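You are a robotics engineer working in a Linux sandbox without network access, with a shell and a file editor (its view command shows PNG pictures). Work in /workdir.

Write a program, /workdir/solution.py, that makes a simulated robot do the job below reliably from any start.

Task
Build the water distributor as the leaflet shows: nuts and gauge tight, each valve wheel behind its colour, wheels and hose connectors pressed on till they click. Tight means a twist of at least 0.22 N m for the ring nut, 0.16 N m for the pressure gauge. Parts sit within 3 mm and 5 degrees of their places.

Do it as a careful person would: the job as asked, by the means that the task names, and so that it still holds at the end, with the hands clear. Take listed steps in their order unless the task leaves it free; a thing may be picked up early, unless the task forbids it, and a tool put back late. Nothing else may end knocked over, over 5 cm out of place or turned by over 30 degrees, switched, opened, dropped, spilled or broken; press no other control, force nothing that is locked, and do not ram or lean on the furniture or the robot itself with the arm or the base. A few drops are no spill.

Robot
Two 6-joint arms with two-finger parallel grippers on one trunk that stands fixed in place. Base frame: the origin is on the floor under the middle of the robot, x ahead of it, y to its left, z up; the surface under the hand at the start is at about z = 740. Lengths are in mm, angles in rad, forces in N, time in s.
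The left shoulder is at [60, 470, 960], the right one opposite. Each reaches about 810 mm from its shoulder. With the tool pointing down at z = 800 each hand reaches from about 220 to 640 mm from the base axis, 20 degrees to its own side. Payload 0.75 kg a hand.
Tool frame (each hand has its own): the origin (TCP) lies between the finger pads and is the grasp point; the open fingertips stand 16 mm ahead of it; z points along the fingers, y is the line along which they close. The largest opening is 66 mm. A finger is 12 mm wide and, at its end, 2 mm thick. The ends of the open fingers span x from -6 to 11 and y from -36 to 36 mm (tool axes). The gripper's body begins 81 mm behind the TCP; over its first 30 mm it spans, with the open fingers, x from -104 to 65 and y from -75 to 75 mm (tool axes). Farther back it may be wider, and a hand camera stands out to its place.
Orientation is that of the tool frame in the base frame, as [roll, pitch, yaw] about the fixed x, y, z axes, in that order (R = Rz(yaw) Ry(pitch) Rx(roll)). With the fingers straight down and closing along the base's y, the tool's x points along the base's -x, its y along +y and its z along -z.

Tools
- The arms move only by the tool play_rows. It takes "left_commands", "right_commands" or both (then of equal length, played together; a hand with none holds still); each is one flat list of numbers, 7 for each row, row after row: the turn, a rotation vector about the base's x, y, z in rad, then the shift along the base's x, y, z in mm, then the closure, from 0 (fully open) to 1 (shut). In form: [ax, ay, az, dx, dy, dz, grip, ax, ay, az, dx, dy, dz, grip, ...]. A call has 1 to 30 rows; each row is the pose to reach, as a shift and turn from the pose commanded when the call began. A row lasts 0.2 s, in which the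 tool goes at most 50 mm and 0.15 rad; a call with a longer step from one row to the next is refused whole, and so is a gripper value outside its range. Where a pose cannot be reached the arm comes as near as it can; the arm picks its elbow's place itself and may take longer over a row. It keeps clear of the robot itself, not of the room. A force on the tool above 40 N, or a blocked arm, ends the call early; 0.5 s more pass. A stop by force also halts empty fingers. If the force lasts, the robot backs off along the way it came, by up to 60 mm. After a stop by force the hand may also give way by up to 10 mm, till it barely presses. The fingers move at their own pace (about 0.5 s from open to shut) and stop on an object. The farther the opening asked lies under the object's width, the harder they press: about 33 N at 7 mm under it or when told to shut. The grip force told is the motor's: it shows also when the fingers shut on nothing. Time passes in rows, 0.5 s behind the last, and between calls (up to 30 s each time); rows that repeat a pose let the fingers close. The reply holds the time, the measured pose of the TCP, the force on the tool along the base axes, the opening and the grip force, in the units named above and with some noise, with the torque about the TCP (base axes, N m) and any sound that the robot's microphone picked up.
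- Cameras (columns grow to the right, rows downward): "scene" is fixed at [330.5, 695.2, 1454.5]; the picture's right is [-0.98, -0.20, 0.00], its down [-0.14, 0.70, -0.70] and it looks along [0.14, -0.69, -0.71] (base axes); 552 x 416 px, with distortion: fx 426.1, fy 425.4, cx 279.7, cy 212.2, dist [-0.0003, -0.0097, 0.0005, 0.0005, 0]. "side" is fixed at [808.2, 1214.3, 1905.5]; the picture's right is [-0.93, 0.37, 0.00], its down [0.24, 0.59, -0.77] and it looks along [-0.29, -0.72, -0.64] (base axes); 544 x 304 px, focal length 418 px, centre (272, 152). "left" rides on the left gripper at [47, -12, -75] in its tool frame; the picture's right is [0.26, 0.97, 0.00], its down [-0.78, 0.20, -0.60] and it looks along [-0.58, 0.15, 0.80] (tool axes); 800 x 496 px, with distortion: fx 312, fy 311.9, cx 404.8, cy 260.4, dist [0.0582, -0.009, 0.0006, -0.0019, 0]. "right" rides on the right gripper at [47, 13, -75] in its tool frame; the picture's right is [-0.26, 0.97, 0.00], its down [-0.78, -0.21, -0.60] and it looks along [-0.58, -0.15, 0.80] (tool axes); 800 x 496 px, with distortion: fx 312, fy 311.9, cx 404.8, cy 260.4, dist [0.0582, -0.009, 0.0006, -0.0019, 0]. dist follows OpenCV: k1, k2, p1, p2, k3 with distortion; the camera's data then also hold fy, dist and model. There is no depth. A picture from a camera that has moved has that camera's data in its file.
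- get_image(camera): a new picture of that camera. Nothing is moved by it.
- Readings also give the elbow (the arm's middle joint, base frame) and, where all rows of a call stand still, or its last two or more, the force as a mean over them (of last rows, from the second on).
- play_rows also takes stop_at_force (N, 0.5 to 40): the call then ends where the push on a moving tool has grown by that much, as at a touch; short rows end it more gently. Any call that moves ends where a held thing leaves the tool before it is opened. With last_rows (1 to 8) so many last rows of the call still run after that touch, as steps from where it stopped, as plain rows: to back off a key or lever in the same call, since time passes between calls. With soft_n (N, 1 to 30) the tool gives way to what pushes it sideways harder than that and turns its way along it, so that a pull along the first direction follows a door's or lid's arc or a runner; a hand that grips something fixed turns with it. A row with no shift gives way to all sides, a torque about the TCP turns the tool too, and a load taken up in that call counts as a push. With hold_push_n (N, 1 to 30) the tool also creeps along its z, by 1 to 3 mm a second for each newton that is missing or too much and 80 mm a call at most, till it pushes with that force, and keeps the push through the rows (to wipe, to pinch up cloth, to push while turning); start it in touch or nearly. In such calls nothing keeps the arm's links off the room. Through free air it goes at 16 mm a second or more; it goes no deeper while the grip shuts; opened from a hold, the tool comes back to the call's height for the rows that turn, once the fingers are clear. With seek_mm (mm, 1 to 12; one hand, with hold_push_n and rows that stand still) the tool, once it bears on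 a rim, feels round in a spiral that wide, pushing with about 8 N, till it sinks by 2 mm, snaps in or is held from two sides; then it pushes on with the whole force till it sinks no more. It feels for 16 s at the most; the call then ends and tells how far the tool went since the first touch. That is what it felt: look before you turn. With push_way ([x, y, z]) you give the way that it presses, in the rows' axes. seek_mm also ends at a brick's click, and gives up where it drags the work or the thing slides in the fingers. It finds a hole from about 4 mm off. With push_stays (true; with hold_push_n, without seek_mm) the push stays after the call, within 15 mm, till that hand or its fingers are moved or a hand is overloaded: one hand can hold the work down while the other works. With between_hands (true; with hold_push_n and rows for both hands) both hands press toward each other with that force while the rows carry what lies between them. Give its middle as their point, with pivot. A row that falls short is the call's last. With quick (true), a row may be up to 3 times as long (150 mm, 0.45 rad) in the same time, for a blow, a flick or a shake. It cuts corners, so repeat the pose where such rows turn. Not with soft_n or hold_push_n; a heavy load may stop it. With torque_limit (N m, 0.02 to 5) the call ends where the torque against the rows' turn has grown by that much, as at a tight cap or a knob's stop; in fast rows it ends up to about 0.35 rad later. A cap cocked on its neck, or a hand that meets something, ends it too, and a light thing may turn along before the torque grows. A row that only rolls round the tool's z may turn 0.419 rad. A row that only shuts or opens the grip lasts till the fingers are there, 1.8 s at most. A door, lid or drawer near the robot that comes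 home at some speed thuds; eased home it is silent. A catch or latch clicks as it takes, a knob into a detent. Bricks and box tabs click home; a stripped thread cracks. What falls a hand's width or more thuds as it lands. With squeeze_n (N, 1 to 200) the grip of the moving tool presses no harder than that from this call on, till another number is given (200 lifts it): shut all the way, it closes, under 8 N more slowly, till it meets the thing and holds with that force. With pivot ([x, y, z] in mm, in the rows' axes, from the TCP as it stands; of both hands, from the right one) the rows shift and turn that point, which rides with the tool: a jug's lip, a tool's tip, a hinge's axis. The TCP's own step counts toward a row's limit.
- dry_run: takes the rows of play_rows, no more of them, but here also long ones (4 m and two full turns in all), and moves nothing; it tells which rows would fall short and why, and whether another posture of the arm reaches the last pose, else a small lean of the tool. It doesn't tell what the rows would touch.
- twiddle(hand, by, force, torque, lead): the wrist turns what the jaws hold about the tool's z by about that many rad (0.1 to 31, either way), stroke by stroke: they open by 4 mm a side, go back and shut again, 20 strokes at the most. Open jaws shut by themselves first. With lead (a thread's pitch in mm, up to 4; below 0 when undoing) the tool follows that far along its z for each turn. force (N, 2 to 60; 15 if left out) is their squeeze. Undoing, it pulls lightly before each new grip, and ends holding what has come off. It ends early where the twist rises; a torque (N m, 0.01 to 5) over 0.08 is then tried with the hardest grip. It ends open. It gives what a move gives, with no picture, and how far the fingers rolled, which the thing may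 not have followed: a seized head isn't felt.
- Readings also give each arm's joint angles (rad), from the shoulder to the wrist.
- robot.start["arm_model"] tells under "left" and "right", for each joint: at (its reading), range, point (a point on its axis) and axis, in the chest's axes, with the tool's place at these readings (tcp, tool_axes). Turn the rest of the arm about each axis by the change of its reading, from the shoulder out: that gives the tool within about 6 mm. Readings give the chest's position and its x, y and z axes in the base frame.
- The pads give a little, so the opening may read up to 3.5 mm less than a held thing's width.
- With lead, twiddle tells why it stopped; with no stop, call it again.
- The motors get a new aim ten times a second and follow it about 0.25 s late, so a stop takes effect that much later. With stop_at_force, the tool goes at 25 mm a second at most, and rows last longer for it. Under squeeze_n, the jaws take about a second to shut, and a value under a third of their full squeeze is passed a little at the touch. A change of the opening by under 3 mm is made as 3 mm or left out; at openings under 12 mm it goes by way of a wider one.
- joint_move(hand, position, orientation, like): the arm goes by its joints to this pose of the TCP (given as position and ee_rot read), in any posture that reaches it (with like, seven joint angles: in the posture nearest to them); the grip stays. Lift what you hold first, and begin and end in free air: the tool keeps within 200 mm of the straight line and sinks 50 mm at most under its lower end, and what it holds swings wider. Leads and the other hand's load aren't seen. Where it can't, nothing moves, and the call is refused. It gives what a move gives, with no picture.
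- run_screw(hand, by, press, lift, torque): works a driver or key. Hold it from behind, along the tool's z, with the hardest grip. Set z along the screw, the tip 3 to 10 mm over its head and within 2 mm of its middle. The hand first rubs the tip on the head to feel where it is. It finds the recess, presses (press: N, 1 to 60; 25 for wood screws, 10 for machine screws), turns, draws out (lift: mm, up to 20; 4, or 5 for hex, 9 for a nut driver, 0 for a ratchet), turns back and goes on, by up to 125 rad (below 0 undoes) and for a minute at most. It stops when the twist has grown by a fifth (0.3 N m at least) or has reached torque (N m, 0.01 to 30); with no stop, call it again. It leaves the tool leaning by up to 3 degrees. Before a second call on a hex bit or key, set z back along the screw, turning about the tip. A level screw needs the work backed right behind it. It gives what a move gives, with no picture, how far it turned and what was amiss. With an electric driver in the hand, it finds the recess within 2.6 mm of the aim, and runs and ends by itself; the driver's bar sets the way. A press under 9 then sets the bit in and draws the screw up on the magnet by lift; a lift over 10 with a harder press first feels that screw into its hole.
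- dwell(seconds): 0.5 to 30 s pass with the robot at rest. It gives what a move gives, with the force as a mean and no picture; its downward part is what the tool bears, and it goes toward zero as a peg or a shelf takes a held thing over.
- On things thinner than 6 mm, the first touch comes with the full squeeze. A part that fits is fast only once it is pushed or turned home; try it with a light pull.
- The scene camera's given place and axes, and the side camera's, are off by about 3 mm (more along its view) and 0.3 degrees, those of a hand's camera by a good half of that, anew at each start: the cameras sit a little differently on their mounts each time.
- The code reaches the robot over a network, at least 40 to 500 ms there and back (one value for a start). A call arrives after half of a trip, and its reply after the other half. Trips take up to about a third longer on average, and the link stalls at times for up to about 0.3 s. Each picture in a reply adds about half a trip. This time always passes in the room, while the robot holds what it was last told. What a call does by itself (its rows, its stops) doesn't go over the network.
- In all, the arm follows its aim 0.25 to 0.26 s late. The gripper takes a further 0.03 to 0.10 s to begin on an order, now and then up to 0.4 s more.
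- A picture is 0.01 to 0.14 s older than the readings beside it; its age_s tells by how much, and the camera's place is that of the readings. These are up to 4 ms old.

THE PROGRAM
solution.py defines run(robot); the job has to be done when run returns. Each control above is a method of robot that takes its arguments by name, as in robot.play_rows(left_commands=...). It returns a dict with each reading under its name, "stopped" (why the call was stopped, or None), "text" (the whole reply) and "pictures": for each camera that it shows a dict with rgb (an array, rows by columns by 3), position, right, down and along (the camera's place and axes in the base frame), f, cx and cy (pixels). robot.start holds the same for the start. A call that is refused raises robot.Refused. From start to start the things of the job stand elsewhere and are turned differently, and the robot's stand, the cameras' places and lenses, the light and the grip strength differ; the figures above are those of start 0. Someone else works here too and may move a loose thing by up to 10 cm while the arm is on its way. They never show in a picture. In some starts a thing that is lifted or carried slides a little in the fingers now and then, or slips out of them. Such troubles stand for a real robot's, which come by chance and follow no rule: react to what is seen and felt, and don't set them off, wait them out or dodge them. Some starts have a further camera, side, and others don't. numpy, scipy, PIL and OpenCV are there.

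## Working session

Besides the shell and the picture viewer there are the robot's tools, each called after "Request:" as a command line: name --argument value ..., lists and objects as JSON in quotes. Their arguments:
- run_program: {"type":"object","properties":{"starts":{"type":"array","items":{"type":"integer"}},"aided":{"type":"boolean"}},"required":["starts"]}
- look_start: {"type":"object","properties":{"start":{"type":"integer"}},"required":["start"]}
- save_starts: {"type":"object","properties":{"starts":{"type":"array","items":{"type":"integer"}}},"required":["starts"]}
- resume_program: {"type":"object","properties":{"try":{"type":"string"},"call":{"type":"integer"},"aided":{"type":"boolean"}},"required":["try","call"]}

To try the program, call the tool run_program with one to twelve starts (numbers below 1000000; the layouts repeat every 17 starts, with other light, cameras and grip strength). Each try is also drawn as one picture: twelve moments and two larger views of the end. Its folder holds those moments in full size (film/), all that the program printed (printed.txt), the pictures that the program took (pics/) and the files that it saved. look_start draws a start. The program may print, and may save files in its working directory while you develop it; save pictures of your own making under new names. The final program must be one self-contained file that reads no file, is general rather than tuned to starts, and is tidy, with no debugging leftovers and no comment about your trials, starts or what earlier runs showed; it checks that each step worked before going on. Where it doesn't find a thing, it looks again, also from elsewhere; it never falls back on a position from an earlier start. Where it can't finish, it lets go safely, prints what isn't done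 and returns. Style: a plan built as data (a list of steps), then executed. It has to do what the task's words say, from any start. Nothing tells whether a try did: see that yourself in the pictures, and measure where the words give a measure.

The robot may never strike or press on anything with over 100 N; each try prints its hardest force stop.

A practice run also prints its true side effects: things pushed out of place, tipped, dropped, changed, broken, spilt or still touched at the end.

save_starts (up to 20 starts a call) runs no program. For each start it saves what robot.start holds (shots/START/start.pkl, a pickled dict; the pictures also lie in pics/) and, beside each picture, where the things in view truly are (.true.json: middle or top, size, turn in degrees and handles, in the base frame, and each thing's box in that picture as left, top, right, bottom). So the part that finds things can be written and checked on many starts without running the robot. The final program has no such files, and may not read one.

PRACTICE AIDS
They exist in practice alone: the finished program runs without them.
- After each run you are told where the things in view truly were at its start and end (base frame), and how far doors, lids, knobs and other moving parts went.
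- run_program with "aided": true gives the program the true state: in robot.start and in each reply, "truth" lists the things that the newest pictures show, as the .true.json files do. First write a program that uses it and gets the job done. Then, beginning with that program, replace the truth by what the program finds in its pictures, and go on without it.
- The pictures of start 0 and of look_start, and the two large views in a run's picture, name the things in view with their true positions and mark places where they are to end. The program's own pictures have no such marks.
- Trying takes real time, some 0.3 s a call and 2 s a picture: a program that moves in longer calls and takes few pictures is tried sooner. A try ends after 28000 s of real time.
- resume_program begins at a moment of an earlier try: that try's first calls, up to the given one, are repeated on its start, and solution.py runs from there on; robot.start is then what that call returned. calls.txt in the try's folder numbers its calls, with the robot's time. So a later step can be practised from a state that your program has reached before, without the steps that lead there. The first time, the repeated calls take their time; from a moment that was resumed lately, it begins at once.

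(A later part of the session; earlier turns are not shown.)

```bash
cd /workdir && cat src/00_head.py src/10_arm.py
```

```text
"""Builds the water distributor with two soft six-joint arms and their hand cameras."""
import functools
import itertools
from dataclasses import dataclass, field

import cv2
import numpy as np
from scipy import ndimage, sparse
from scipy.spatial import ConvexHull
from scipy.spatial.transform import Rotation

X, Y, Z = np.eye(3)
DOWN = np.diag([-1.0, 1.0, -1.0])
TABLE = 740.0
rad = np.radians


class Trouble(Exception):
    """A step did not work out."""


def unit(v):
    v = np.asarray(v, float)
    return v / np.maximum(np.linalg.norm(v, axis=-1, keepdims=True), 1e-12)


def norm(v):
    return float(np.linalg.norm(v))


def dot(a, b):
    return (a * b).sum(-1)


def turn(w):
    """Rotation matrix of a rotation vector."""
    return cv2.Rodrigues(np.asarray(w, float))[0]


def turn_of(R):
    """Rotation vector of a rotation matrix."""
    return Rotation.from_matrix(R).as_rotvec()


def align(a, b):
    """The least rotation that takes direction a to direction b."""
    a, b = unit(a), unit(b)
    axis = np.cross(a, b)
    if norm(axis) < 1e-9:
        return np.eye(3) if a @ b > 0 else turn(np.pi * unit(np.cross(a, Y if abs(a[1]) < 0.9 else X)))
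    return turn(unit(axis) * np.arctan2(norm(axis), a @ b))


def angle(a, b):
    """Angle between two directions, in degrees."""
    return float(np.degrees(np.arccos(np.clip(unit(a) @ unit(b), -1, 1))))


def tool(heading, lean=0.0):
    """Tool axes with the fingers down, leaning by `lean` degrees toward `heading`. Takes arrays too."""
    heading, lean = np.broadcast_arrays(rad(heading), rad(lean))
    ahead = np.stack([np.cos(heading), np.sin(heading), 0 * lean], -1)
    z = np.sin(lean)[..., None] * ahead - np.cos(lean)[..., None] * Z
    y = np.cross(Z, ahead)
    return np.stack([np.cross(y, z), y, z], -1)


# ---------------------------------------------------------------- the arms

JOINTS = [0, 1, 3, 4, 5, 6]
OPENING = 66.0
STIFFNESS = np.array([95.0, 215.0, 270.0, 52.0, 70.0, 25.0])
DROOP = rad([0, -0.26, -0.07, 0, 0.15, 0])
SLACK = rad([0.29, 0.09, 0.38, 0.08, 0.07, 0.3])
SLACK_PER_SAG = np.array([0, 0.57, 0.21, 0.1, 0.24, 0])


class Arm:
    """One arm: kinematics, calibration, and moves that allow for the slack that friction gives each joint."""

    def __init__(self, robot, side, state):
        model = robot.start["arm_model"][side]
        points = np.array(model["point"])[JOINTS]
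        at = np.array(model["at"])[JOINTS]
        self.robot, self.side, self.state = robot, side, state
        self.shoulder = points[1] + np.round(robot.start["chest position"])
        self.upper = norm(points[2] - points[1])
        self.fore = norm(points[4] - points[2])
        self.hand = norm(np.array(model["tcp"]) - points[4])
        elbow = points[2] - points[1]
        heading = at[0] * model["axis"][0][2]
        self.crook = np.arctan2(elbow @ [np.cos(heading), np.sin(heading), 0], elbow[2]) - at[1]
        self.signs = np.where([1, 0, 0, 1, 0, 1], np.sign(model["axis"][0][2]), 1.0)
        self.limits = np.array(model["range"])[JOINTS]
        self.offsets = np.zeros(6)
        self.mount = np.zeros(6)
        self.stand = np.zeros(3), np.eye(3)
        self.tint = np.array([190.0, 180.0, 160.0])
        self.trim = np.zeros(6)
        self.aim = self.motors() + self.give(self.motors())[0]
        self.closure = 0.0
        self.hold = None
        self.parked = False
        self.clicked = False

    def chain(self, q):
        """Tool place and axes, and each joint's point and axis, as the robot reckons them from the angles q."""
        q = q * self.signs
        out = np.array([np.cos(q[0]), np.sin(q[0]), 0.0])
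        across = np.array([-out[1], out[0], 0.0])
        elbow = self.shoulder + self.upper * (np.sin(q[1] + self.crook) * out + np.cos(q[1] + self.crook) * Z)
        fore = np.sin(q[1] + q[2]) * out + np.cos(q[1] + q[2]) * Z
        wrist = elbow + self.fore * fore
        hinge = turn(fore * q[3]) @ across
        z = turn(hinge * q[4]) @ fore
        y = turn(z * q[5]) @ hinge
        R = np.stack([np.cross(y, z), y, z], 1)
        points = np.array([self.shoulder, self.shoulder, elbow, wrist, wrist, wrist])
        axes = np.array([Z, across, across, fore, hinge, z]) * self.signs[:, None]
        return wrist + self.hand * z, R, points, axes

    def place(self, q):
        """Where the tool truly is at the motor angles q."""
        (p, R), (shift, tilt) = self.chain(q + self.offsets)[:2], self.stand
        return tilt @ p + shift, tilt @ R

    def wrist(self, p, R):
        """Where the wrist is at true poses, seen from the shoulder."""
        return (p - self.hand * R[..., 2] - self.stand[0]) @ self.stand[1] - self.shoulder

    def angles(self, p, R):
        """Motor angles for true poses; beyond reach, those of the stretched arm."""
        y, z = R[..., 1] @ self.stand[1], R[..., 2] @ self.stand[1]
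        dx, dy, dz = np.moveaxis(self.wrist(p, R), -1, 0)
        heading, r = np.arctan2(dy, dx), np.hypot(dx, dy)
        span = np.clip(np.hypot(r, dz), 50, self.upper + self.fore - 0.01)
        a = np.arctan2(r, dz) - np.arccos((self.upper ** 2 + span ** 2 - self.fore ** 2) / (2 * self.upper * span))
        b = np.arctan2(r - self.upper * np.sin(a), dz - self.upper * np.cos(a))
        across = np.stack([-np.sin(heading), np.cos(heading), 0 * r], -1)
        fore = np.stack([np.sin(b) * np.cos(heading), np.sin(b) * np.sin(heading), np.cos(b)], -1)
        up = np.cross(fore, across)
        twist = np.arctan2(dot(z, across), -dot(z, up))
        hinge = np.cos(twist)[..., None] * across + np.sin(twist)[..., None] * up
        roll = np.arctan2(dot(np.cross(hinge, y), z), dot(hinge, y))
        bend = np.arccos(np.clip(dot(z, fore), -1, 1))
        return np.stack([heading, a - self.crook, b - a + self.crook, twist, bend, roll], -1) * self.signs - self.offsets

    def strain(self, p, R):
        """0 for easy poses, rising to 1 at the edge of the reach, of a joint's range, or of the wrist's dead centre."""
        q, wrist = self.angles(p, R), self.wrist(p, R)
        stretch = np.linalg.norm(wrist, axis=-1)
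        room = np.minimum(q - self.limits[:, 0], self.limits[:, 1] - q)[..., [0, 1, 3, 4, 5]].min(-1)
        spare = self.upper + self.fore - stretch
        return np.max([(65 - spare) / 58, (300 - stretch) / 70, (0.4 - room) / 0.27, (0.6 - q[..., 4]) / 0.32,
                       (np.abs(q[..., 3]) - 1.5) / 0.6, (155 - wrist[..., 0]) / 60, 0 * spare], 0)

    def read(self, name):
        return np.array(self.state[f"{self.side}_{name}"], float)

    def motors(self):
        """Motor angles: the joint readings, refined by the steadier reading of the tool's pose."""
        q = self.read("joint angles")[JOINTS]
        p, R, points, axes = self.chain(q)
        told = Rotation.from_euler("xyz", self.read("ee_rot")).as_matrix()
        J = np.vstack([np.cross(axes, p - points).T / 0.1, axes.T / 0.001, np.eye(6) / 0.001])
        e = np.r_[(self.read("position") - p) / 0.1, turn_of(told @ R.T) / 0.001, np.zeros(6)]
        return q + np.linalg.lstsq(J, e, rcond=None)[0]

    def pose(self):
        return self.place(self.motors())

    @property
    def width(self):
        return float(self.read("width"))

    def call(self, name, **arguments):
        reply = getattr(self.robot, name)(**arguments)
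        self.state.update(reply)
        self.clicked |= any(line.startswith("heard") and ("snap" in line or "click" in line) for line in reply["text"].splitlines())
        if "commanded pose is now the measured one" in reply["text"]:
            self.aim = self.motors()
        return reply

    def give(self, q, force=(0, 0, 0)):
        """How far the soft joints yield to the arm's weight and a push of the tool, and how far friction lets them lag."""
        p, R, points, axes = self.chain(q)
        sag = np.zeros(6)
        for place, weight, joints in ((points[2], 2.4, 2), (points[3], 5.6, 3), (p - 30 * R[:, 0], 2.0, 6)):
            sag[:joints] += (weight * np.cross(axes, place - points)[:, 2] / 1000 / STIFFNESS)[:joints]
        push = np.cross(axes, p - points) @ force / 1000 / STIFFNESS
        return DROOP + sag + push + self.trim, SLACK + SLACK_PER_SAG * np.abs(sag)

    def play(self, poses, force=(0, 0, 0), rest=1, **options):
        """Run through true poses. Each joint's aim allows for its sag, its friction and the wanted push."""
        q, lead, last, aims = self.motors(), np.zeros(6), self.aim, []
        for p, R in poses:
            goal = self.angles(p, R)
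            bend, slack = self.give(goal, force)
            moving = np.abs(goal - q) > rad([0.06, 0.08, 0.12, 0.05, 0.05, 0.3])
            lead = np.where(moving, np.sign(goal - q) * slack, lead)
            q = np.where(moving, goal, q)
            aim = q + bend + lead
            (p0, R0), (p1, R1) = self.chain(last)[:2], self.chain(aim)[:2]
            n = int(max(norm(p1 - p0) / 44, norm(turn_of(R1 @ R0.T)) / 0.135)) + 1
            n += n > 1 and int(np.abs(aim - last).max() / 0.2)
            aims += [last + (aim - last) * (k + 1) / n for k in range(n)]
            last = aim
        while aims:
            batch, aims = aims[:28], aims[28:]
            p0, R0 = self.chain(self.aim)[:2]
            rows = []
            for self.aim in batch + batch[-1:] * rest:
                p1, R1 = self.chain(self.aim)[:2]
                rows += [*turn_of(R1 @ R0.T), *(p1 - p0), self.closure]
            reply = self.call("play_rows", **{f"{self.side}_commands": [float(v) for v in rows]}, **options)
            if reply["stopped"]:
                break
        return reply

    def learn(self, miss):
        """Allow from now on for a miss that the tool made hereabouts."""
        p, R = self.pose()
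        self.trim = self.trim + self.angles(p - np.clip(miss, -4, 4), R) - self.angles(p, R)

    def arc(self, *stops):
        """Poses along the way that turns all joints evenly from here through these motor angles, easing in and out."""
        q, way = self.motors(), []
        for goal in stops:
            n = int(norm((goal - q) * [14, 14, 9, 9, 9, 9])) * 3 + 3
            way += [self.place(q + (goal - q) * (i + 1) / n) for i in range(n)]
            q = goal
        kept = [self.pose()]
        for i, (p, R) in enumerate(way):
            pace = min(1.0, 0.25 * min(len(kept), 1 + (len(way) - 1 - i) / 4))
            if max(norm(p - kept[-1][0]) / 30, norm(turn_of(R @ kept[-1][1].T)) / 0.095) > pace or i == len(way) - 1:
                kept.append((p, R))
        return kept[1:]

    def settle(self, p, R, within=1.8):
        """Aim again, till the fingertips rest over their place."""
        for _ in range(4):
            p1, R1 = self.pose()
            miss = p1 + 10 * R1[:, 2] - p - 10 * R[:, 2]
            if norm(miss * [1, 1, 0.7]) < within:
                break
            self.learn(0.4 * miss)
            self.play([(p, R)])

    def fingers(self, width, **options):
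        """Open or shut the fingers without moving the arm."""
        self.closure = float(np.clip(1 - width / OPENING, 0, 1))
        return self.call("play_rows", **{f"{self.side}_commands": [0, 0, 0, 0, 0, 0, self.closure] * 3}, **options)
```

```bash
cd /workdir && cat src/15_shapes.py src/20_view.py
```

```text
# ---------------------------------------------------------------- shapes of things

TOP, BRASS, GREEN, BLACK, WHITE, RED, BLUE, YELLOW, STEEL, WOOD, OTHER, HIDDEN = range(12)
COLOURS = {"red": RED, "blue": BLUE, "yellow": YELLOW, "white": WHITE}


class Lathe:
    """A turned solid. Each row of the profile is a radius, a height and the stuff that leads up to it."""

    def __init__(self, profile, at=(0, 0, 0), axis=Z):
        self.profile = profile = np.array(profile, float)
        self.r, self.z, self.stuff = profile[:, 0], profile[:, 1], profile[1:, 2].astype(int)
        self.at, self.R = np.array(at, float), align(Z, axis)
        self.middle = self.at + self.R[:, 2] * (self.z.min() + self.z.max()) / 2
        self.size = np.hypot(self.r.max(), np.ptp(self.z) / 2)
        self.flat = np.abs(np.diff(self.z)) < 1e-6
        self.slope = np.diff(self.r) / np.where(self.flat, 1e9, np.diff(self.z))

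    def hit(self, origin, rays):
        o, d = (origin - self.at) @ self.R, (rays @ self.R)[:, None, :]
        r0, r1, z0, z1 = self.r[:-1], self.r[1:], self.z[:-1], self.z[1:]
        level = r0 + self.slope * (o[2] - z0)
        a = d[..., 0] ** 2 + d[..., 1] ** 2 - (self.slope * d[..., 2]) ** 2
        b = o[0] * d[..., 0] + o[1] * d[..., 1] - level * self.slope * d[..., 2]
        with np.errstate(all="ignore"):
            root = np.sqrt(b * b - a * (o[0] ** 2 + o[1] ** 2 - level ** 2))
            far = np.full(a.shape, np.inf)
            for t in ((-b + root) / a, (-b - root) / a):
                z = o[2] + t * d[..., 2]
                far = np.where(((z - z0) * (z - z1) <= 0) & (t > 0) & (t < far), t, far)
            t = (z0 - o[2]) / d[..., 2]
            r = np.hypot(o[0] + t * d[..., 0], o[1] + t * d[..., 1])
            far = np.where(self.flat, np.where(((r - r0) * (r - r1) <= 0) & (t > 0), t, np.inf), far)
        return far.min(1), self.stuff[far.argmin(1)]

    def edges(self, eye, gap):
        """Points and tangents of the rims and of the outline as seen from `eye`."""
        eye = (eye - self.at) @ self.R
        points, tangents = [], []
        for r, z in zip(self.r, self.z):
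            a = np.linspace(0, 2 * np.pi, int(2 * np.pi * r / gap), endpoint=False)
            points.append(np.c_[r * np.cos(a), r * np.sin(a), np.full_like(a, z)])
            tangents.append(np.c_[-np.sin(a), np.cos(a), 0 * a])
        for i in np.flatnonzero(~self.flat):
            share = (self.r[i] + self.slope[i] * (eye[2] - self.z[i])) / max(np.hypot(*eye[:2]), 1e-6)
            n = int(abs(self.z[i + 1] - self.z[i]) / gap)
            if abs(share) < 1 and n:
                for a in np.arctan2(eye[1], eye[0]) + np.array([1, -1]) * np.arccos(share):
                    ends = np.c_[self.r[i:i + 2] * np.cos(a), self.r[i:i + 2] * np.sin(a), self.z[i:i + 2]]
                    points.append(ends[0] + ((np.arange(n) + 0.5) / n)[:, None] * (ends[1] - ends[0]))
                    tangents.append(np.tile(unit(ends[1] - ends[0]), (n, 1)))
        return np.vstack(points) @ self.R.T + self.at, np.vstack(tangents) @ self.R.T

    def distance(self, points):
        """Roughly how far points are from the solid."""
        p = (points - self.at) @ self.R
        r, z = np.hypot(p[:, 0], p[:, 1])[:, None], p[:, 2:]
        beside = r - np.maximum(self.r[:-1], self.r[1:])
        beyond = np.abs(z - (self.z[:-1] + self.z[1:]) / 2) - np.abs(np.diff(self.z)) / 2
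        return (np.hypot(np.maximum(beside, 0), np.maximum(beyond, 0)) + np.minimum(np.maximum(beside, beyond), 0)).min(1)


class Block:
    """A box. One with rounded edges lends no edges to a fit."""

    def __init__(self, x, y, z, stuff, sharp=True):
        self.low, self.high = np.array([x, y, z], float).T
        self.stuff, self.sharp = stuff, sharp
        self.middle, self.size = (self.low + self.high) / 2, norm(self.high - self.low) / 2

    def hit(self, origin, rays):
        rays = np.where(np.abs(rays) < 1e-9, 1e-9, rays)
        a, b = (self.low - origin) / rays, (self.high - origin) / rays
        enter, leave = np.minimum(a, b).max(1), np.maximum(a, b).min(1)
        return np.where((enter <= leave) & (enter > 0), enter, np.inf), np.full(len(rays), self.stuff)

    def edges(self, eye, gap):
        points, tangents = [np.zeros((0, 3))], [np.zeros((0, 3))]
        span = self.high - self.low
        for k, corner in itertools.product(range(3), itertools.product((0, 1), repeat=3)):
            n = int(span[k] / gap / 2)
            if self.sharp and n and corner[k] == 0 and (corner[2] or span[2] > 1):
                shares = (np.arange(n) + 0.5) / n
                points.append(self.low + span * corner + shares[:, None] * span * np.eye(3)[k])
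                tangents.append(np.tile(np.eye(3)[k], (n, 1)))
        return np.vstack(points), np.vstack(tangents)

    def distance(self, points):
        out = np.abs(points - self.middle) - (self.high - self.low) / 2
        return np.linalg.norm(np.maximum(out, 0), axis=1) + np.minimum(out.max(1), 0)


def wheel_shape(stuff):
    return [Lathe([(0, 10, 0), (6.5, 10, stuff), (6.5, 0, stuff), (16, 0, stuff), (16.8, 1.2, stuff), (16.8, 13, stuff), (13.8, 17.4, stuff),
                   (0, 17.4, stuff)])]


SHAPES = {
    "insert": [Lathe([(0, 0, 0), (7, 0, WHITE), (8, 1.3, WHITE), (8, 8.4, WHITE), (8.2, 9.6, BLACK), (8, 14.9, WHITE), (11.8, 14.9, BRASS),
                      (11.8, 17.8, BRASS), (6.9, 17.8, BRASS), (6.9, 32, BRASS), (5.9, 32, BRASS), (5.9, 40.4, BRASS), (4.8, 42, BRASS),
                      (0, 42, BRASS)])],
    "nut": [Lathe([(7.8, 12, 0), (13.5, 12, BLACK), (13.5, 0, BLACK), (17.1, 0, BLACK), (17.85, 1.2, BLACK), (17.85, 13, BLACK),
                   (16.5, 15, BLACK), (7.8, 15, BLACK), (7.8, 12, BLACK)])],
    "gauge": [Lathe([(0, 8, 0), (5.5, 8, BRASS), (5.5, 0, BRASS), (12.9, 0, BRASS), (12.9, 12.2, BRASS), (20.3, 12.2, BLACK), (21.1, 13, BLACK),
                     (21.1, 28.3, BLACK), (18.7, 30.2, BLACK), (0, 30.2, WHITE)])],
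    "connector": [Lathe([(0, 20, 0), (8.5, 20, BLACK), (8.5, 0, BLACK), (11, 0, BLACK), (14.6, 0, GREEN), (15.8, 1.5, GREEN), (15.8, 24, GREEN),
                         (13.6, 26.2, GREEN), (13.9, 39.8, BLACK), (10.8, 45, BLACK), (6.5, 45, BLACK), (6.5, 30, BLACK), (0, 30, BLACK)])],
    "rack": [Block((-90, 90), (-20, 20), (0, 22), WOOD)],
    **{f"{name} wheel": wheel_shape(stuff) for name, stuff in COLOURS.items()},
}

OUTLETS = [-68.0, -2.0, 64.0, 130.0]
SOCKETS = [np.array([u, 34.2, 54.0]) for u in OUTLETS]
NIPPLES = [np.array([u, -20.7, 52.0]) for u in OUTLETS]
STUD = np.array([-134.0, 34.2, 46.0])


def distributor_shape(tags):
    solids = [Block((-172, 176.5), (-61.5, 61.5), (0, 8), STEEL), Block((-158, 160), (16.5, 52), (8, 39.5), GREEN, False),
              Block((-164.3, -97.7), (-44.7, -14.4), (8, 8.2), WHITE),
              Lathe([(11.6, 0, 0), (11.6, 5.7, BRASS), (14.1, 5.7, BRASS), (14.1, 21.2, BRASS), (0, 21.2, BRASS)], (-158, 34.2, 22.5), -X),
              Lathe([(6, -7, 0), (6, -1, BRASS), (5.2, 0, BRASS), (0, 0, BRASS)], STUD)]
    for u, socket, nipple, tag in zip(OUTLETS, SOCKETS, NIPPLES, tags):
        solids += [Lathe([(13, -14.5, 0), (13, -1, BRASS), (12, 0, BRASS), (9.2, 0, BRASS), (9.2, -16, BRASS), (0, -16, BRASS)], socket),
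                   Lathe([(13.6, -44, 0), (13.6, -23.5, GREEN), (12, -22, GREEN), (7.5, -22, GREEN), (7.5, -8, BRASS), (7.9, -6, BLACK),
                          (7.5, -2, BRASS), (6, 0, BRASS), (4.5, 0, BRASS), (0, 0, BLACK)], nipple),
                   Block((u - 9, u + 9), (-15, 18), (8, 26), GREEN, False), Block((u - 22, u + 22), (-58.6, -39.6), (8, 8.2), tag)]
    return solids


@dataclass(eq=False)
class Thing:
    """Something on the table: its solids, and the place and axes of its own frame."""
    kind: str
    p: np.ndarray
    R: np.ndarray
    solids: list = None
    seat: tuple = None
    done: bool = False
    notes: dict = field(default_factory=dict)

    def __post_init__(self):
        self.solids = self.solids or SHAPES[self.kind]

    def at(self, point):
        return self.p + self.R @ point

    @property
    def axis(self):
        return self.R[:, 2]

    @property
    def middle(self):
        return self.at(self.solids[0].middle)

    @property
    def lowest(self):
        """Height of a turned part's lowest point."""
        return self.p[2] + (self.solids[0].z * self.axis[2] - self.solids[0].r * np.hypot(*self.axis[:2])).min()

    def distance(self, points):
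        local = (points - self.p) @ self.R
        return np.min([solid.distance(local) for solid in self.solids], 0)


def cast(things, origin, rays):
    """For each ray: how far it goes, the stuff that it meets, and the index of that thing (-1: the table)."""
    far = np.where(rays[:, 2] < -0.02, (TABLE - origin[2]) / np.minimum(rays[:, 2], -0.02), 1e4)
    stuff, index = np.where(far < 1e4, TOP, OTHER), np.full(len(rays), -1)
    for i, thing in enumerate(things):
        o, d = (origin - thing.p) @ thing.R, rays @ thing.R
        for solid in thing.solids:
            to = solid.middle - o
            near = np.flatnonzero(to @ to - np.maximum(d @ to, 0) ** 2 < solid.size ** 2)
            if len(near):
                t, s = solid.hit(o, d[near])
                nearer = t < far[near]
                near = near[nearer]
                far[near], stuff[near], index[near] = t[nearer], s[nearer], i
    return far, stuff, index


BLADE = np.array([[8, 0, 16], [-3, 0, 16], [8, 1.5, 16], [-3, 1.5, 16], [19, 4, -32], [19, 21, -32],
                  [-30, 8, -68], [-30, 27, -68], [33, 8, -68]], float)
KNUCKLE = np.array([[16.3 + 13 * np.cos(a), y, -53 + 13 * np.sin(a)] for a in rad([-90, -30, 0, 30, 60, 90, 150]) for y in (10, 24)])


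def finger_hulls(width):
    """Corners of the convex pieces of both fingers, in the tool's frame."""
    return [(hull + [0, width / 2, 0]) * [1, side, 1] for hull in (BLADE, KNUCKLE) for side in (1, -1)]


def with_edges(corners, n):
    """The corners of a convex piece and points on all lines between them."""
    i, j = np.triu_indices(len(corners), 1)
    shares = np.linspace(0, 1, n)[:, None, None]
    return (corners[i] * shares + corners[j] * (1 - shares)).reshape(-1, 3)


# ---------------------------------------------------------------- pictures and calibration


LOOKS = {TOP: [0.0, 0.0, 1.0, 0.012, 0.012, 0.26], BRASS: [0.145, 0.2, 0.6, 0.05, 0.045, 0.33], GREEN: [-0.15, 0.125, 0.3, 0.06, 0.045, 0.18],
         BLACK: [0.0, -0.035, 0.14, 0.02, 0.025, 0.14], WHITE: [-0.016, -0.03, 1.4, 0.012, 0.013, 0.2], RED: [0.53, 0.01, 0.85, 0.09, 0.025, 0.22],
         BLUE: [-0.1, -0.31, 0.9, 0.025, 0.07, 0.27], YELLOW: [0.05, 0.3, 1.15, 0.03, 0.025, 0.17], STEEL: [-0.02, -0.042, 0.7, 0.013, 0.014, 0.25],
         WOOD: [0.065, 0.095, 1.0, 0.02, 0.025, 0.25], OTHER: [0.12, 0.02, 0.5, 0.06, 0.03, 0.3]}


def stuff_of(colours):
    """The likeliest stuff for colours that are given as shares of the table's. LOOKS: redness, yellowness, lightness, their spreads."""
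    r, g, b = np.moveaxis(colours.astype(np.float32), -1, 0)
    light, total = np.maximum(np.maximum(r, g), b), r + g + b + 0.25
    traits = (r - g) / total, (g - b) / total + 0.025 * (light - 1), light
    odds = [np.prod(look[3:]) * (1 + sum(((t - m) / s) ** 2 for t, m, s in zip(traits, look, look[3:])) / 5) ** 4 for look in LOOKS.values()]
    return np.array(list(LOOKS), np.uint8)[np.argmin(odds, 0)]


class View:
    """A hand camera's picture, with the camera's true place."""

    def __init__(self, arm, picture):
        self.arm, self.rgb, self.width = arm, picture["rgb"], arm.width
        self.K = np.array([[picture["f"], 0, picture["cx"]], [0, picture.get("fy", picture["f"]), picture["cy"]], [0, 0, 1.0]])
        self.dist = np.array(picture.get("dist", np.zeros(5)), float)
        self.q = arm.motors()
        p, R = arm.chain(self.q)[:2]
        axes = Rotation.from_matrix(np.array([picture[k] for k in ("right", "down", "along")]).T).as_matrix()
        self.seat = R.T @ (picture["position"] - p), R.T @ axes
        self.locate()
        self.free = self.clear(4)

    def locate(self):
        arm = self.arm
        self.p, self.tool = arm.place(self.q)
        self.C = self.p + self.tool @ (self.seat[0] + arm.mount[3:])
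        self.R = self.tool @ turn(arm.mount[:3]) @ self.seat[1]

    def stuff(self):
        """What each pixel shows, at half size."""
        return stuff_of(cv2.GaussianBlur(self.rgb, (0, 0), 0.9)[::2, ::2] / self.arm.tint)

    def grain(self):
        """The undistorted picture's edges: their strength, and its shares along the rows and along the diagonal."""
        smooth = np.sqrt(cv2.GaussianBlur(cv2.undistort(self.rgb, self.K, self.dist).astype(np.float32), (0, 0), 0.6))
        dx, dy = (cv2.Sobel(smooth, -1, k, 1 - k, ksize=1) for k in (1, 0))
        free = cv2.erode(cv2.undistort(np.uint8(self.free), self.K, self.dist), np.ones((5, 5)))
        return np.stack([dot(dx, dx) + dot(dy, dy), dot(dx, dx) - dot(dy, dy), 2 * dot(dx, dy)], -1) * free[..., None] / 2

    def stuff_at(self, points):
        """What the picture shows at these points; HIDDEN where it does not show them."""
        u, v = np.moveaxis(np.round(self.project(points)).astype(int), -1, 0)
        height, width = self.free.shape
        inside = (u > 3) & (v > 3) & (u < width - 4) & (v < height - 4)
        u, v = u * inside, v * inside
        return np.where(inside & self.free[v, u], self.stuff[v // 2, u // 2], HIDDEN)

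    def project(self, points):
        """Pixels of points; those behind the camera or far outside its field land off the picture."""
        c = (points - self.C) @ self.R
        depth = np.maximum(c[..., 2], 1e-3)
        x, y = np.clip(c[..., 0] / depth, -9, 9), np.clip(c[..., 1] / depth, -9, 9)
        k1, k2, p1, p2 = self.dist[:4]
        r = np.minimum(x * x + y * y, 3.0)
        gain = 1 + k1 * r + k2 * r * r
        u = x * gain + 2 * p1 * x * y + p2 * (r + 2 * x * x)
        v = y * gain + p1 * (r + 2 * y * y) + 2 * p2 * x * y
        pixels = np.stack([u * self.K[0, 0] + self.K[0, 2], v * self.K[1, 1] + self.K[1, 2]], -1)
        return np.where(c[..., 2:] > 5, pixels, -1e4)

    def flat(self, pixels):
        """Pixels as undistorted coordinates at unit depth."""
        return cv2.undistortPoints(np.asarray(pixels, float).reshape(-1, 1, 2), self.K, self.dist)[:, 0]

    def rays(self, pixels):
        flat = self.flat(pixels)
        return unit(np.c_[flat, np.ones(len(flat))] @ self.R.T)

    def shows(self, points):
        return self.stuff_at(points) != HIDDEN

    def clear(self, margin):
        """Mask of the pixels that are that many pixels clear of the hand's own fingers."""
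        mask = np.ones(self.rgb.shape[:2], np.uint8)
        for hull in finger_hulls(self.width):
            pixels = self.project(self.p + with_edges(hull, 5) @ self.tool.T)
            cv2.fillConvexPoly(mask, cv2.convexHull(pixels[pixels[:, 0] > -9000].astype(np.int32)), 0)
        return cv2.erode(mask, cv2.getStructuringElement(cv2.MORPH_ELLIPSE, (2 * margin + 1,) * 2)) > 0


def skew(v):
    return np.cross(v[..., None, :], -np.eye(3))


def feature_pairs(views):
    """Features of each view, and the matches between views that fit one rigid scene."""
    sift = cv2.SIFT_create(1500, contrastThreshold=0.015)
    spots, marks = [], []
    for view in views:
        grey = (255 * (cv2.cvtColor(view.rgb, cv2.COLOR_RGB2GRAY) / 255) ** 0.7).astype(np.uint8)
        keys, d = sift.detectAndCompute(grey, view.clear(6).astype(np.uint8))
        spots.append(view.flat(np.array([k.pt for k in keys]) - 0.25) if keys else np.zeros((0, 2)))
        marks.append(np.sqrt(d / d.sum(1, keepdims=True)) if keys else np.zeros((0, 128), np.float32))
    pairs = {}
    for i, j in itertools.combinations(range(len(views)), 2):
        if views[i].R[:, 2] @ views[j].R[:, 2] < 0.5 or min(len(spots[i]), len(spots[j])) < 20:
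            continue
        like = marks[i] @ marks[j].T
        rows, best = np.arange(len(like)), like.argmax(1)
        first, mutual = like[rows, best], like.argmax(0)[best] == rows
        like[rows, best] = 0
        a = np.flatnonzero(mutual & (1 - first < 0.64 * (1 - like.max(1))))
        if len(a) >= 12:
            pairs[i, j] = a, best[a]
    return spots, pairs


def feature_tracks(views, spots, pairs, within, check):
    """Observations (view, point, place in the view) and first guesses of points seen at least thrice."""
    first = np.cumsum([0] + [len(s) for s in spots])
    owner = np.repeat(np.arange(len(views)), np.diff(first))
    rays = np.vstack([unit(np.c_[s, np.ones(len(s))] @ v.R.T) for s, v in zip(spots, views)])
    links = [np.zeros((0, 2), int)]
    for (i, j), (a, b) in pairs.items():
        normal = unit(np.cross(views[j].C - views[i].C, rays[first[i] + a]))
        good = np.abs((normal * rays[first[j] + b]).sum(1)) < within
        a, b = a[good], b[good]
        if check and len(a) >= 15:
            good = cv2.findEssentialMat(spots[i][a], spots[j][b], np.eye(3), cv2.RANSAC, 0.999, 0.003)[1]
            if good is None:
                continue
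            a, b = a[good[:, 0] > 0], b[good[:, 0] > 0]
        if len(a) >= (15 if check else 8):
            links.append(np.c_[first[i] + a, first[j] + b])
    links = np.vstack(links)
    graph = sparse.coo_matrix((np.ones(len(links)), links.T), (first[-1],) * 2)
    count, point = sparse.csgraph.connected_components(graph, directed=False)
    centres = np.array([v.C for v in views])[owner]
    across = np.eye(3) - rays[:, :, None] * rays[:, None, :]
    A, b = np.zeros((count, 3, 3)), np.zeros((count, 3))
    np.add.at(A, point, across)
    np.add.at(b, point, np.einsum("nij,nj->ni", across, centres))
    places = np.linalg.solve(A + 1e-9 * np.eye(3), b[..., None])[..., 0]
    size = np.bincount(point)
    distinct = np.bincount(np.unique(point * len(views) + owner) // len(views))
    behind = np.bincount(point, ((places[point] - centres) * rays).sum(1) < 60)
    good = (size >= 3) & (distinct == size) & (behind == 0) & (np.linalg.eigvalsh(A)[:, 0] > 0.01)
    keep = good[point]
    return owner[keep], (np.cumsum(good) - 1)[point[keep]], np.vstack(spots)[keep], places[good]


def adjust(arms, views, tracks, scales):
    """Bundle adjustment of the joints' offsets and the cameras' seats. Returns the share of features that fit, and the good points."""
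    seen, point, flat, places = tracks
    spread = np.r_[rad([2, 1, 1, 3, 3, 3]), rad([0.25] * 3), [2.5] * 3]
    stiffness = np.r_[np.tile(spread, len(arms)), np.tile(np.r_[rad([0.05] * 3), [0.25] * 3], len(views))] ** -2.0
    fixed, count = 12 * len(arms), len(seen)
    wobble = np.zeros((len(views), 6))
    for scale in scales:
        chain = np.zeros((len(views), 6, len(stiffness)))
        for i, view in enumerate(views):
            k, (points, axes) = 12 * arms.index(view.arm), view.arm.chain(view.q + view.arm.offsets)[2:]
            chain[i, :3, k:k + 6], chain[i, 3:, k:k + 6] = axes.T, np.cross(axes, view.C - points).T
            chain[i, :3, k + 6:k + 9] = chain[i, 3:, k + 9:k + 12] = view.tool
            chain[i, :, fixed + 6 * i:fixed + 6 * i + 6] = np.eye(6)
        chain = chain.reshape(6 * len(views), -1)
        R = np.array([turn(w[:3]) @ v.R for v, w in zip(views, wobble)])[seen]
        d = places[point] - (np.array([v.C for v in views]) + wobble[:, 3:])[seen]
        c = np.einsum("nji,nj->ni", R, d)
        depth, f = np.maximum(c[:, 2:], 20), views[0].K[0, 0]
        miss = (c[:, :2] / depth - flat) * f
        error = np.linalg.norm(miss, axis=1)
        weight = (c[:, 2] > 20) / np.hypot(1, error / scale) / max(scale, 0.5)
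        J = np.concatenate([np.broadcast_to(np.eye(2), (count, 2, 2)), -(c[:, :2] / depth)[..., None]], 2)
        J = J * (f * weight[:, None] / depth)[..., None] @ R.transpose(0, 2, 1)
        rows = np.arange(count + 1)
        A = sparse.bsr_matrix((np.concatenate([J @ skew(d), -J], 2), seen, rows), (2 * count, 6 * len(views))).tocsr()
        B = sparse.bsr_matrix((J, point, rows), (2 * count, 3 * len(places))).tocsr()
        own = np.tile(1e-4 * np.eye(3), (len(places), 1, 1))
        np.add.at(own, point, J.transpose(0, 2, 1) @ J)
        own = sparse.bsr_matrix((np.linalg.inv(own), np.arange(len(places)), np.arange(len(places) + 1))).tocsr()
        r, W = (miss * weight[:, None]).ravel(), A.T @ B
        now = np.r_[np.concatenate([np.r_[arm.offsets, arm.mount] for arm in arms]), wobble.ravel()]
        H = chain.T @ (A.T @ A - W @ own @ W.T).toarray() @ chain + np.diag(stiffness)
        step = -np.linalg.solve(H, chain.T @ (A.T @ r - W @ (own @ (B.T @ r))) + stiffness * now)
        places = places - (own @ (B.T @ r + W.T @ (chain @ step))).reshape(-1, 3)
        for k, arm in enumerate(arms):
            arm.offsets, arm.mount = (now + step)[12 * k:12 * k + 12].reshape(2, 6)
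        wobble = (now + step)[fixed:].reshape(-1, 6)
        for view in views:
            view.locate()
    return float(np.mean(error < 1.5)), places[np.bincount(point, error < 1.0) >= 3]


def calibrate(arms, views):
    """Find how far the true joints and cameras lie from their readings. Returns the points seen, or None if it failed."""
    spots, pairs = feature_pairs(views)
    for within, check, scales in ((0.2, True, [30] * 3 + [12] * 3 + [5] * 3 + [2] * 3), (0.02, True, [3, 3, 1, 1, 1]),
                                  (0.005, False, [1, 1, 0.6, 0.6, 0.6, 0.6])):
        tracks = feature_tracks(views, spots, pairs, within, check)
        if len(tracks[3]) < 60:
            return None
        share, points = adjust(arms, views, tracks, scales)
    return points if share > 0.6 else None


def table_tint(views):
    """The table's colour in these pictures of one camera."""
    points = np.stack(np.broadcast_arrays(*np.mgrid[330:640:8, -400:400:8], TABLE), -1).reshape(-1, 3)
    colours = []
    for view in views:
        u, v = np.round(view.project(points)).astype(int).T
        inside = (u > 0) & (v > 0) & (u < view.rgb.shape[1]) & (v < view.rgb.shape[0])
        colours.append(view.rgb[v[inside], u[inside]][view.free[v[inside], u[inside]]])
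    colours = np.vstack(colours).astype(float)
    colours = colours[colours.sum(1) > np.percentile(colours.sum(1), 25)]
    return np.median(colours / colours[:, 1:2], 0) * np.median(colours[:, 1])
```

```bash
cd /workdir && cat src/30_fit.py src/35_find.py
```

```text
# ---------------------------------------------------------------- fitting shapes to pictures

SEEN = 0.2


def sample(picture, pixels):
    """Smoothed colours of a picture at fractional pixels of shape (n, m, 2)."""
    pixels = np.clip(pixels, 0, np.array(picture.shape[1::-1]) - 1)
    low, high = np.maximum(pixels.min((0, 1)).astype(int) - 3, 0), pixels.max((0, 1)).astype(int) + 5
    patch = cv2.GaussianBlur(picture[low[1]:high[1], low[0]:high[0]].astype(np.float32), (0, 0), 0.7)
    return cv2.remap(patch, (pixels - low).astype(np.float32), None, cv2.INTER_LINEAR, borderMode=cv2.BORDER_REPLICATE)


def visible_edges(view, thing, others, creases=False):
    """Points on a thing's outline (or on its creases too) that a view shows, the directions across them, and the size of a pixel there."""
    eye = (view.C - thing.p) @ thing.R
    gap = max(1.2, norm(thing.middle - view.C) / 90)
    points, tangents = (np.vstack(part) @ thing.R.T for part in zip(*(solid.edges(eye, gap) for solid in thing.solids)))
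    points += thing.p
    keep = view.shows(points)
    points, across = points[keep], unit(np.cross(tangents[keep], points[keep] - view.C))
    depth = np.linalg.norm(points - view.C, axis=1)
    far, stuff, _ = cast([thing] + others, view.C, unit(np.r_[points - 0.12 * across, points + 0.12 * across] - view.C))
    far, stuff = far.reshape(2, -1), stuff.reshape(2, -1)
    keep = far.min(0) > depth - 1.5 if creases else (far.min(0) > depth - 3.5) & (stuff[0] != stuff[1])
    return points[keep], across[keep], depth[keep] / view.K[0, 0]


def edge_profiles(view, thing, others, steps):
    """The visible edges of a thing, and how strong an edge the picture shows at these steps across them."""
    points, across, pixel = visible_edges(view, thing, others)
    if len(points) < 5:
        return None
    colours = sample(view.rgb, view.project(points[:, None] + across[:, None] * steps[:, None]))
    strength = np.linalg.norm(np.gradient(colours, steps, axis=1), axis=2) * pixel[:, None]
    strength = np.minimum(strength, 60) ** 3
    return points, across, pixel, strength / (strength.max(1, keepdims=True) + 8 ** 3)


def fit(thing, views, others, spread, frame=np.eye(3), reaches=(6, 2.5)):
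    """Move a thing till its edges lie on those in the pictures. `spread`: how far it may shift and turn along the frame's axes."""
    stiffness = np.diag(np.r_[spread[:3], rad(spread[3:])] ** -2.0)
    moved = np.zeros(6)
    for reach in reaches:
        steps = np.linspace(-reach, reach, 41)
        found = [f for f in (edge_profiles(view, thing, others, steps) for view in views) if f]
        if not found:
            return 0.0
        points, across, pixel, strength = (np.concatenate(part) for part in zip(*found))
        middle = thing.middle
        J, x = np.c_[across @ frame, np.cross(points - middle, across) @ frame], np.zeros(6)
        for width in np.geomspace(reach / 2, 0.5, 14):
            near = strength * np.exp(-0.5 * ((steps - (J @ x)[:, None]) / np.maximum(width, pixel)[:, None]) ** 2)
            weight = near.max(1) / np.maximum(pixel, 0.4) ** 2 / 4
            x = np.linalg.solve(J.T * weight @ J + stiffness, J.T * weight @ (near @ steps / (near.sum(1) + 1e-9)) - stiffness @ moved)
        moved += x
        spin = turn(frame @ x[3:])
        thing.p, thing.R = middle + spin @ (thing.p - middle) + frame @ x[:3], spin @ thing.R
    return float(np.mean(near.max(1) > 0.3))


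def some_edges(view, thing, others, count=350):
    """At most that many points on the edges of a thing that a view shows, and the edges' directions there."""
    points, across, _ = visible_edges(view, thing, others, creases=True)
    chosen = np.linspace(0, len(points) - 1, min(count, len(points))).astype(int)
    return points[chosen], np.cross(across[chosen], unit(points[chosen] - view.C))


def edge_match(view, points, tangents, shifts):
    """For each of these shifts of some edges: how well the picture shows edges that run like them."""
    if len(points) < 25:
        return np.zeros(shifts.shape[:-1])
    lens = view.R @ view.K.T
    places, runs = (points - view.C) @ lens, tangents @ lens
    run = runs[:, :2] - places[:, :2] * runs[:, 2:] / places[:, 2:]
    twice = np.float32(2 * np.arctan2(run[:, 1], run[:, 0]))
    u, v, depth = np.float32(places.T)[:, None] + np.float32(shifts.reshape(-1, 3) @ lens).T[..., None]
    grain = cv2.remap(view.grain, u / depth, v / depth, cv2.INTER_LINEAR)
    along = grain[..., 1] * np.cos(twice) + grain[..., 2] * np.sin(twice)
    sharp = np.maximum(np.sqrt(np.abs(grain[..., 0] - along)) - np.sqrt(np.abs(grain[..., 0] + along)), 0)
    return (sharp / (sharp + 1.5)).mean(1).reshape(shifts.shape[:-1])


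def summit(match, axes, spreads):
    """The middle and the height of the best peak in a table of matches; those far out, by these spreads, count a little less."""
    grids = np.meshgrid(*axes, indexing="ij")
    rated = match * (1 - 0.03 * sum(np.log1p((grid / spread) ** 2) for grid, spread in zip(grids, spreads))) + 1e-9
    peaks = ndimage.label(rated >= 0.95 * rated.max(), np.ones((3,) * len(axes)))[0]
    weights = (rated - 0.94 * rated.max()) * (peaks == peaks.flat[rated.argmax()])
    return [np.average(grid, weights=weights) for grid in grids], float(match.flat[rated.argmax()])


def locate(thing, view, others, reach, yaws):
    """The level shift and turn of a thing that a view bears out best: its place and axes, and the match (None if it is not in view)."""
    points, tangents = some_edges(view, thing, others)
    if len(points) < 40:
        return thing.p, thing.R, None
    middle, steps = np.average(points, 0, dot(points - view.C, points - view.C) ** -1), np.arange(-reach, reach + 0.1, 0.5)
    shifts = steps[:, None, None] * X + steps[:, None] * Y
    match = np.array([edge_match(view, middle + (points - middle) @ spin.T, tangents @ spin.T, shifts) for spin in map(turn, rad(yaws)[:, None] * Z)])
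    (yaw, x, y), best = summit(match, (yaws, steps, steps), (max(max(yaws), 1) / 6, 1.5, 1.5))
    spin = turn(rad(yaw) * Z)
    return middle + [x, y, 0] + spin @ (thing.p - middle), spin @ thing.R, best


# ---------------------------------------------------------------- finding things

MISTAKEN = {TOP: [OTHER], BRASS: [WOOD, OTHER, YELLOW], GREEN: [BLACK], BLACK: [STEEL], WHITE: [TOP, STEEL], RED: [OTHER],
            YELLOW: [BRASS, WOOD], STEEL: [BLACK, WHITE], WOOD: [BRASS, TOP, OTHER, BLACK]}
ODDS = np.log([[0.8 if seen == real else 0.12 if seen in MISTAKEN.get(real, []) else 0.015 for seen in range(12)] for real in range(12)])
ODDS[WHITE, TOP] = ODDS[BRASS, WOOD] = ODDS[BLACK, STEEL] = np.log(0.4)
PLAUSIBLE = ODDS > -3
TILTS = {"insert": (0, 104), "nut": (0, 90, 180), "gauge": (0, 90, 180, 50), "connector": (0, 94, 180),
         **{f"{name} wheel": (0, 90, 180) for name in COLOURS}}
STEP = 4.0
GRID = np.stack(np.broadcast_arrays(*np.mgrid[190:880:STEP, -660:660:STEP], TABLE), -1)


def best_views(views, point, others, count):
    """The views that show a place best: near, unhidden and from different sides."""
    around = point + 12 * np.array([[0, 0, 0], X, -X, Y, -Y])
    rated = []
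    for view in views:
        clear, far = view.shows(around), np.linalg.norm(around - view.C, axis=1)
        if clear.sum() >= 3 and far[0] < 620:
            clear &= cast(others, view.C, unit(around - view.C))[0] > far - 20
            rated += [[clear.mean() ** 2 / far[0], view, unit(point - view.C)]] * int(clear.sum() >= 3)
    chosen = []
    while rated and len(chosen) < count:
        _, view, sight = rated.pop(int(np.argmax([r[0] for r in rated])))
        chosen.append(view)
        for r in rated:
            r[0] *= min(1.0, 0.3 + angle(sight, r[2]) / 50)
    return chosen


class Patch:
    """What some views show around a place, and what they would show with only the other things there."""

    def __init__(self, views, point, radius, others):
        disc = np.mgrid[-1:1:27j, -1:1:27j].reshape(2, -1).T
        disc = radius * disc[np.hypot(*disc.T) <= 1]
        self.sights = []
        for view in views:
            points = point + disc @ align(Z, view.C - point)[:, :2].T
            seen = view.stuff_at(points)
            rays, seen = unit(points - view.C)[seen != HIDDEN], seen[seen != HIDDEN]
            far, stuff, _ = cast(others, view.C, rays)
            self.sights.append((view.C, rays, seen, far, np.where(stuff == HIDDEN, ODDS[WHITE, seen], ODDS[stuff, seen])))

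    def weigh(self, thing):
        """How much better the views are explained with the thing, and on what share of it they agree with it."""
        gain, agree = 0.0, [np.zeros(1)]
        for origin, rays, seen, behind, odds in self.sights:
            far, stuff, index = cast([thing], origin, rays)
            met = (index == 0) & (far < behind)
            gain += (ODDS[stuff, seen] - odds)[met].sum()
            agree.append(PLAUSIBLE[stuff, seen][met])
        return gain / max(len(self.sights), 1), float(np.concatenate(agree).mean())

    def centre(self, thing):
        """Slide a thing to where it explains the views best."""
        for shift in (4 * X, 4 * Y, 3 * X, 3 * Y, 1.5 * X, 1.5 * Y):
            thing.p = max((thing.p + k * shift for k in (0, 1, -1)), key=lambda p: self.weigh(Thing(thing.kind, p, thing.R))[0])


def share_maps(views, height, judge):
    """For each place at a height over the table and each question: the share of the views that say yes, and how many can tell."""
    points = (GRID + height * Z).reshape(-1, 3)
    votes = np.zeros((2, 2, len(points)))
    for view in views:
        near = np.flatnonzero(np.linalg.norm(points - view.C, axis=1) < 600)
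        seen = view.stuff_at(points[near])
        near, seen = near[seen != HIDDEN], seen[seen != HIDDEN]
        for k, (says, can) in enumerate(judge(view, points[near], seen)):
            votes[k, 0, near] += says & can
            votes[k, 1, near] += can
    return [(yes / np.maximum(count, 1.5), count) for yes, count in votes.reshape(2, 2, *GRID.shape[:2])]


def odd_maps(views, known):
    """Where the views show something that is neither the table nor a known thing: with and without white, which may be glare."""
    def judge(view, points, seen):
        far, stuff, _ = cast(known, view.C, unit(points - view.C))
        odd, can = ~PLAUSIBLE[stuff, seen], (stuff != HIDDEN) & (far > np.linalg.norm(points - view.C, axis=1))
        return (odd, can), (odd & (seen != WHITE), can)
    return share_maps(views, 12, judge)


def find_by_section(thing, views, known, height, stuffs, unlevel=1.0):
    """Place a big thing where its cross-section at a height matches the views best. Returns the share of its edges seen."""
    share = share_maps(views, height, lambda view, points, seen: [(np.isin(seen, stuffs), True)])[0][0].astype(np.float32)
    points = np.stack(np.broadcast_arrays(*np.mgrid[-52:53, -52:53] * STEP, height), -1)
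    section = np.float32(thing.distance(thing.p + points.reshape(-1, 3) @ thing.R.T) < 0).reshape(points.shape[:2])
    section -= ndimage.gaussian_filter(section, 4)
    matches = []
    for yaw in range(0, 360, 2):
        kernel = cv2.warpAffine(section, cv2.getRotationMatrix2D((52, 52), yaw, 1), section.shape)
        _, score, _, (column, row) = cv2.minMaxLoc(cv2.filter2D(share, -1, kernel, borderType=cv2.BORDER_CONSTANT))
        matches.append((score, yaw, row, column))
    _, yaw, row, column = max(matches)
    thing.p, thing.R = GRID[row, column].copy(), turn(rad(yaw) * Z)
    near = {view: 0 for along in (-0.7, 0, 0.7) for view in best_views(views, thing.at([along * thing.solids[0].size, 0, height]), known, 3)}
    return fit(thing, list(near), known, [8, 8, 3 * unlevel, 0.4 * unlevel, 0.4 * unlevel, 2], thing.R, (8, 4, 2.5))


def find_distributor(views, known):
    """The distributor, with the colours of its tags; None if it is not seen."""
    thing = Thing("distributor", np.zeros(3), np.eye(3), distributor_shape([WHITE] * 4))
    if find_by_section(thing, views, known, 33, [GREEN, BRASS]) < 0.6:
        return None
    tags = np.array([[thing.at([u + du, -49 + dv, 8]) for du in (-14, 0, 14) for dv in (-4, 4)] for u in OUTLETS])
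    seen = np.concatenate([view.stuff_at(tags) for view in views], 1)
    order = max(itertools.permutations(COLOURS), key=lambda names: sum((row == COLOURS[n]).sum() for row, n in zip(seen, names)))
    thing.solids, thing.notes["tags"] = distributor_shape([COLOURS[name] for name in order]), order
    return thing


def find_rack(views, known):
    thing = Thing("rack", np.zeros(3), np.eye(3))
    return thing if find_by_section(thing, views, known, 14, [WOOD]) > 0.5 else None


def find_leaflet(points, views):
    """The leaning white board that carries most of the points seen; None if there is none."""
    points = points[(points[:, 2] > TABLE + 25) & (points[:, 0] > 450)]
    if len(points) < 30:
        return None
    a, b, c = points[np.random.default_rng(0).integers(len(points), size=(3, 300))]
    normals = unit(np.cross(b - a, c - a))
    on = (np.abs(dot(points - a[:, None], normals[:, None])) < 4) & (np.abs(np.abs(normals[:, 2:]) - 0.5) < 0.3)
    points = points[on[on.sum(1).argmax()]]
    if len(points) < 30:
        return None
    middle = points.mean(0)
    normal = np.linalg.svd(points - middle, full_matrices=False)[2][2]
    normal = normal * np.sign(normal[2])
    across = unit(np.cross(Z, normal))
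    R = np.stack([across, np.cross(normal, across), normal], 1)
    foot = middle + (TABLE - middle[2]) / R[2, 1] * R[:, 1]
    sheet = np.stack(np.broadcast_arrays(*np.mgrid[-360:360:4, 10:300:6], 0), -1) @ R.T + foot
    seen = np.array([view.stuff_at(sheet) for view in views])
    white = (seen == WHITE).sum((0, 2)) / np.maximum((seen != HIDDEN).sum((0, 2)), 1)
    centre = 4 * np.convolve(white, np.ones(106), "same").argmax() - 362
    return Thing("leaflet", foot + centre * across, R, [Block((-219, 219), (-4, 315), (-10, 2), HIDDEN, False)])


def resting(kind, point, tilt=0, heading=0):
    """A part that rests with its middle over a point, its top tilted toward a heading."""
    part = Thing(kind, np.zeros(3), turn(rad(heading) * Z) @ turn(rad(tilt) * Y))
    part.p = point - np.r_[part.middle[:2], part.lowest]
    return part


def refit(part, views, others, shift=5.0, rise=0.4):
    """Fit a part that rests on something. Returns the share of its edges that the views show."""
    lying = abs(part.axis[2]) < 0.9
    frame = turn(np.arctan2(part.axis[1], part.axis[0]) * Z)
    return fit(part, views, others, [shift, shift, rise + 0.6 * lying, 0.01, 0.01 + 2.5 * lying, 0.01 + 14 * lying], frame, (8, 4, 2.5))


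def identify(views, point, others, rise):
    """The part that best explains what the views show over a point; None if none does."""
    views = best_views(views, point + 14 * Z, others, 4)
    patch = Patch(views, point + 18 * Z, 42, others)
    kinds = sorted(TILTS, key=lambda kind: -max(patch.weigh(resting(kind, point, tilt, heading))[0]
                                                for tilt, heading in ((0, 0), (180, 0), (90, 0), (90, 90), (90, 180), (90, 270))))[:3]
    guesses = [max(((patch.weigh(part)[0], part) for part in
                    (resting(kind, point, tilt, heading) for heading in range(0, 360, 30 if tilt % 180 else 360))), key=lambda g: g[0])
               for kind in kinds for tilt in TILTS[kind]]
    guesses.sort(key=lambda g: -g[0])
    found = []
    for gain, part in guesses[:4]:
        if gain > 0.65 * guesses[0][0] - 25 and len(views) >= 2:
            patch.centre(part)
            edges = refit(part, views, others, rise=rise)
            gain, agree = patch.weigh(part)
            part.notes.update(edges=edges, agree=agree)
            if edges > 0.5 and agree > min(0.7, 1.45 - edges) and gain > 15 and abs(part.lowest - point[2]) < 2.5 + rise:
                found.append((gain * edges * (1.1 if part.axis[2] > 0.9 else 1), part))
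    return max(found, key=lambda f: f[0], default=(0, None))[1]


def blobs(odd, count):
    """The middles of the spots that stand out of a map, the clearest first."""
    sharp = ndimage.gaussian_filter(odd, 1.6)
    peak = sharp - ndimage.gaussian_filter(odd, 9)
    seeds = np.argwhere((peak == ndimage.maximum_filter(peak, 7)) & (peak > 0.2) & (sharp > 0.3) & (count >= 2))
    for seed in sorted(map(tuple, seeds), key=lambda seed: -peak[seed])[:35]:
        point = GRID[seed]
        for _ in range(3):
            weight = np.maximum(odd - 0.6 * sharp[seed], 0) * (np.linalg.norm(GRID - point, axis=2) < 24)
            point = np.average(GRID.reshape(-1, 3), 0, weight.ravel() + 1e-12)
        yield point


def find_parts(views, known, rise=0.4):
    """All parts that the views show besides the known things, and the map of places seen to be free."""
    maps, parts, tried = odd_maps(views, known), [], [np.zeros(3)]
    for point in itertools.chain(*(blobs(*layer) for layer in maps)):
        if np.linalg.norm(tried - point, axis=1).min() > 3 and all(thing.distance(point[None] + 12 * Z)[0] > 6 for thing in known + parts):
            tried.append(point)
            floor = point + 99 * Z - cast(known[:1], point + 99 * Z, -Z[None])[0] * Z
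            parts += filter(None, [identify(views, floor if floor[2] < TABLE + 9 else point, known + parts, rise)])
    return parts, (ndimage.gaussian_filter(maps[1][0], 1.6) < 0.4) & (maps[1][1] >= 2)
```

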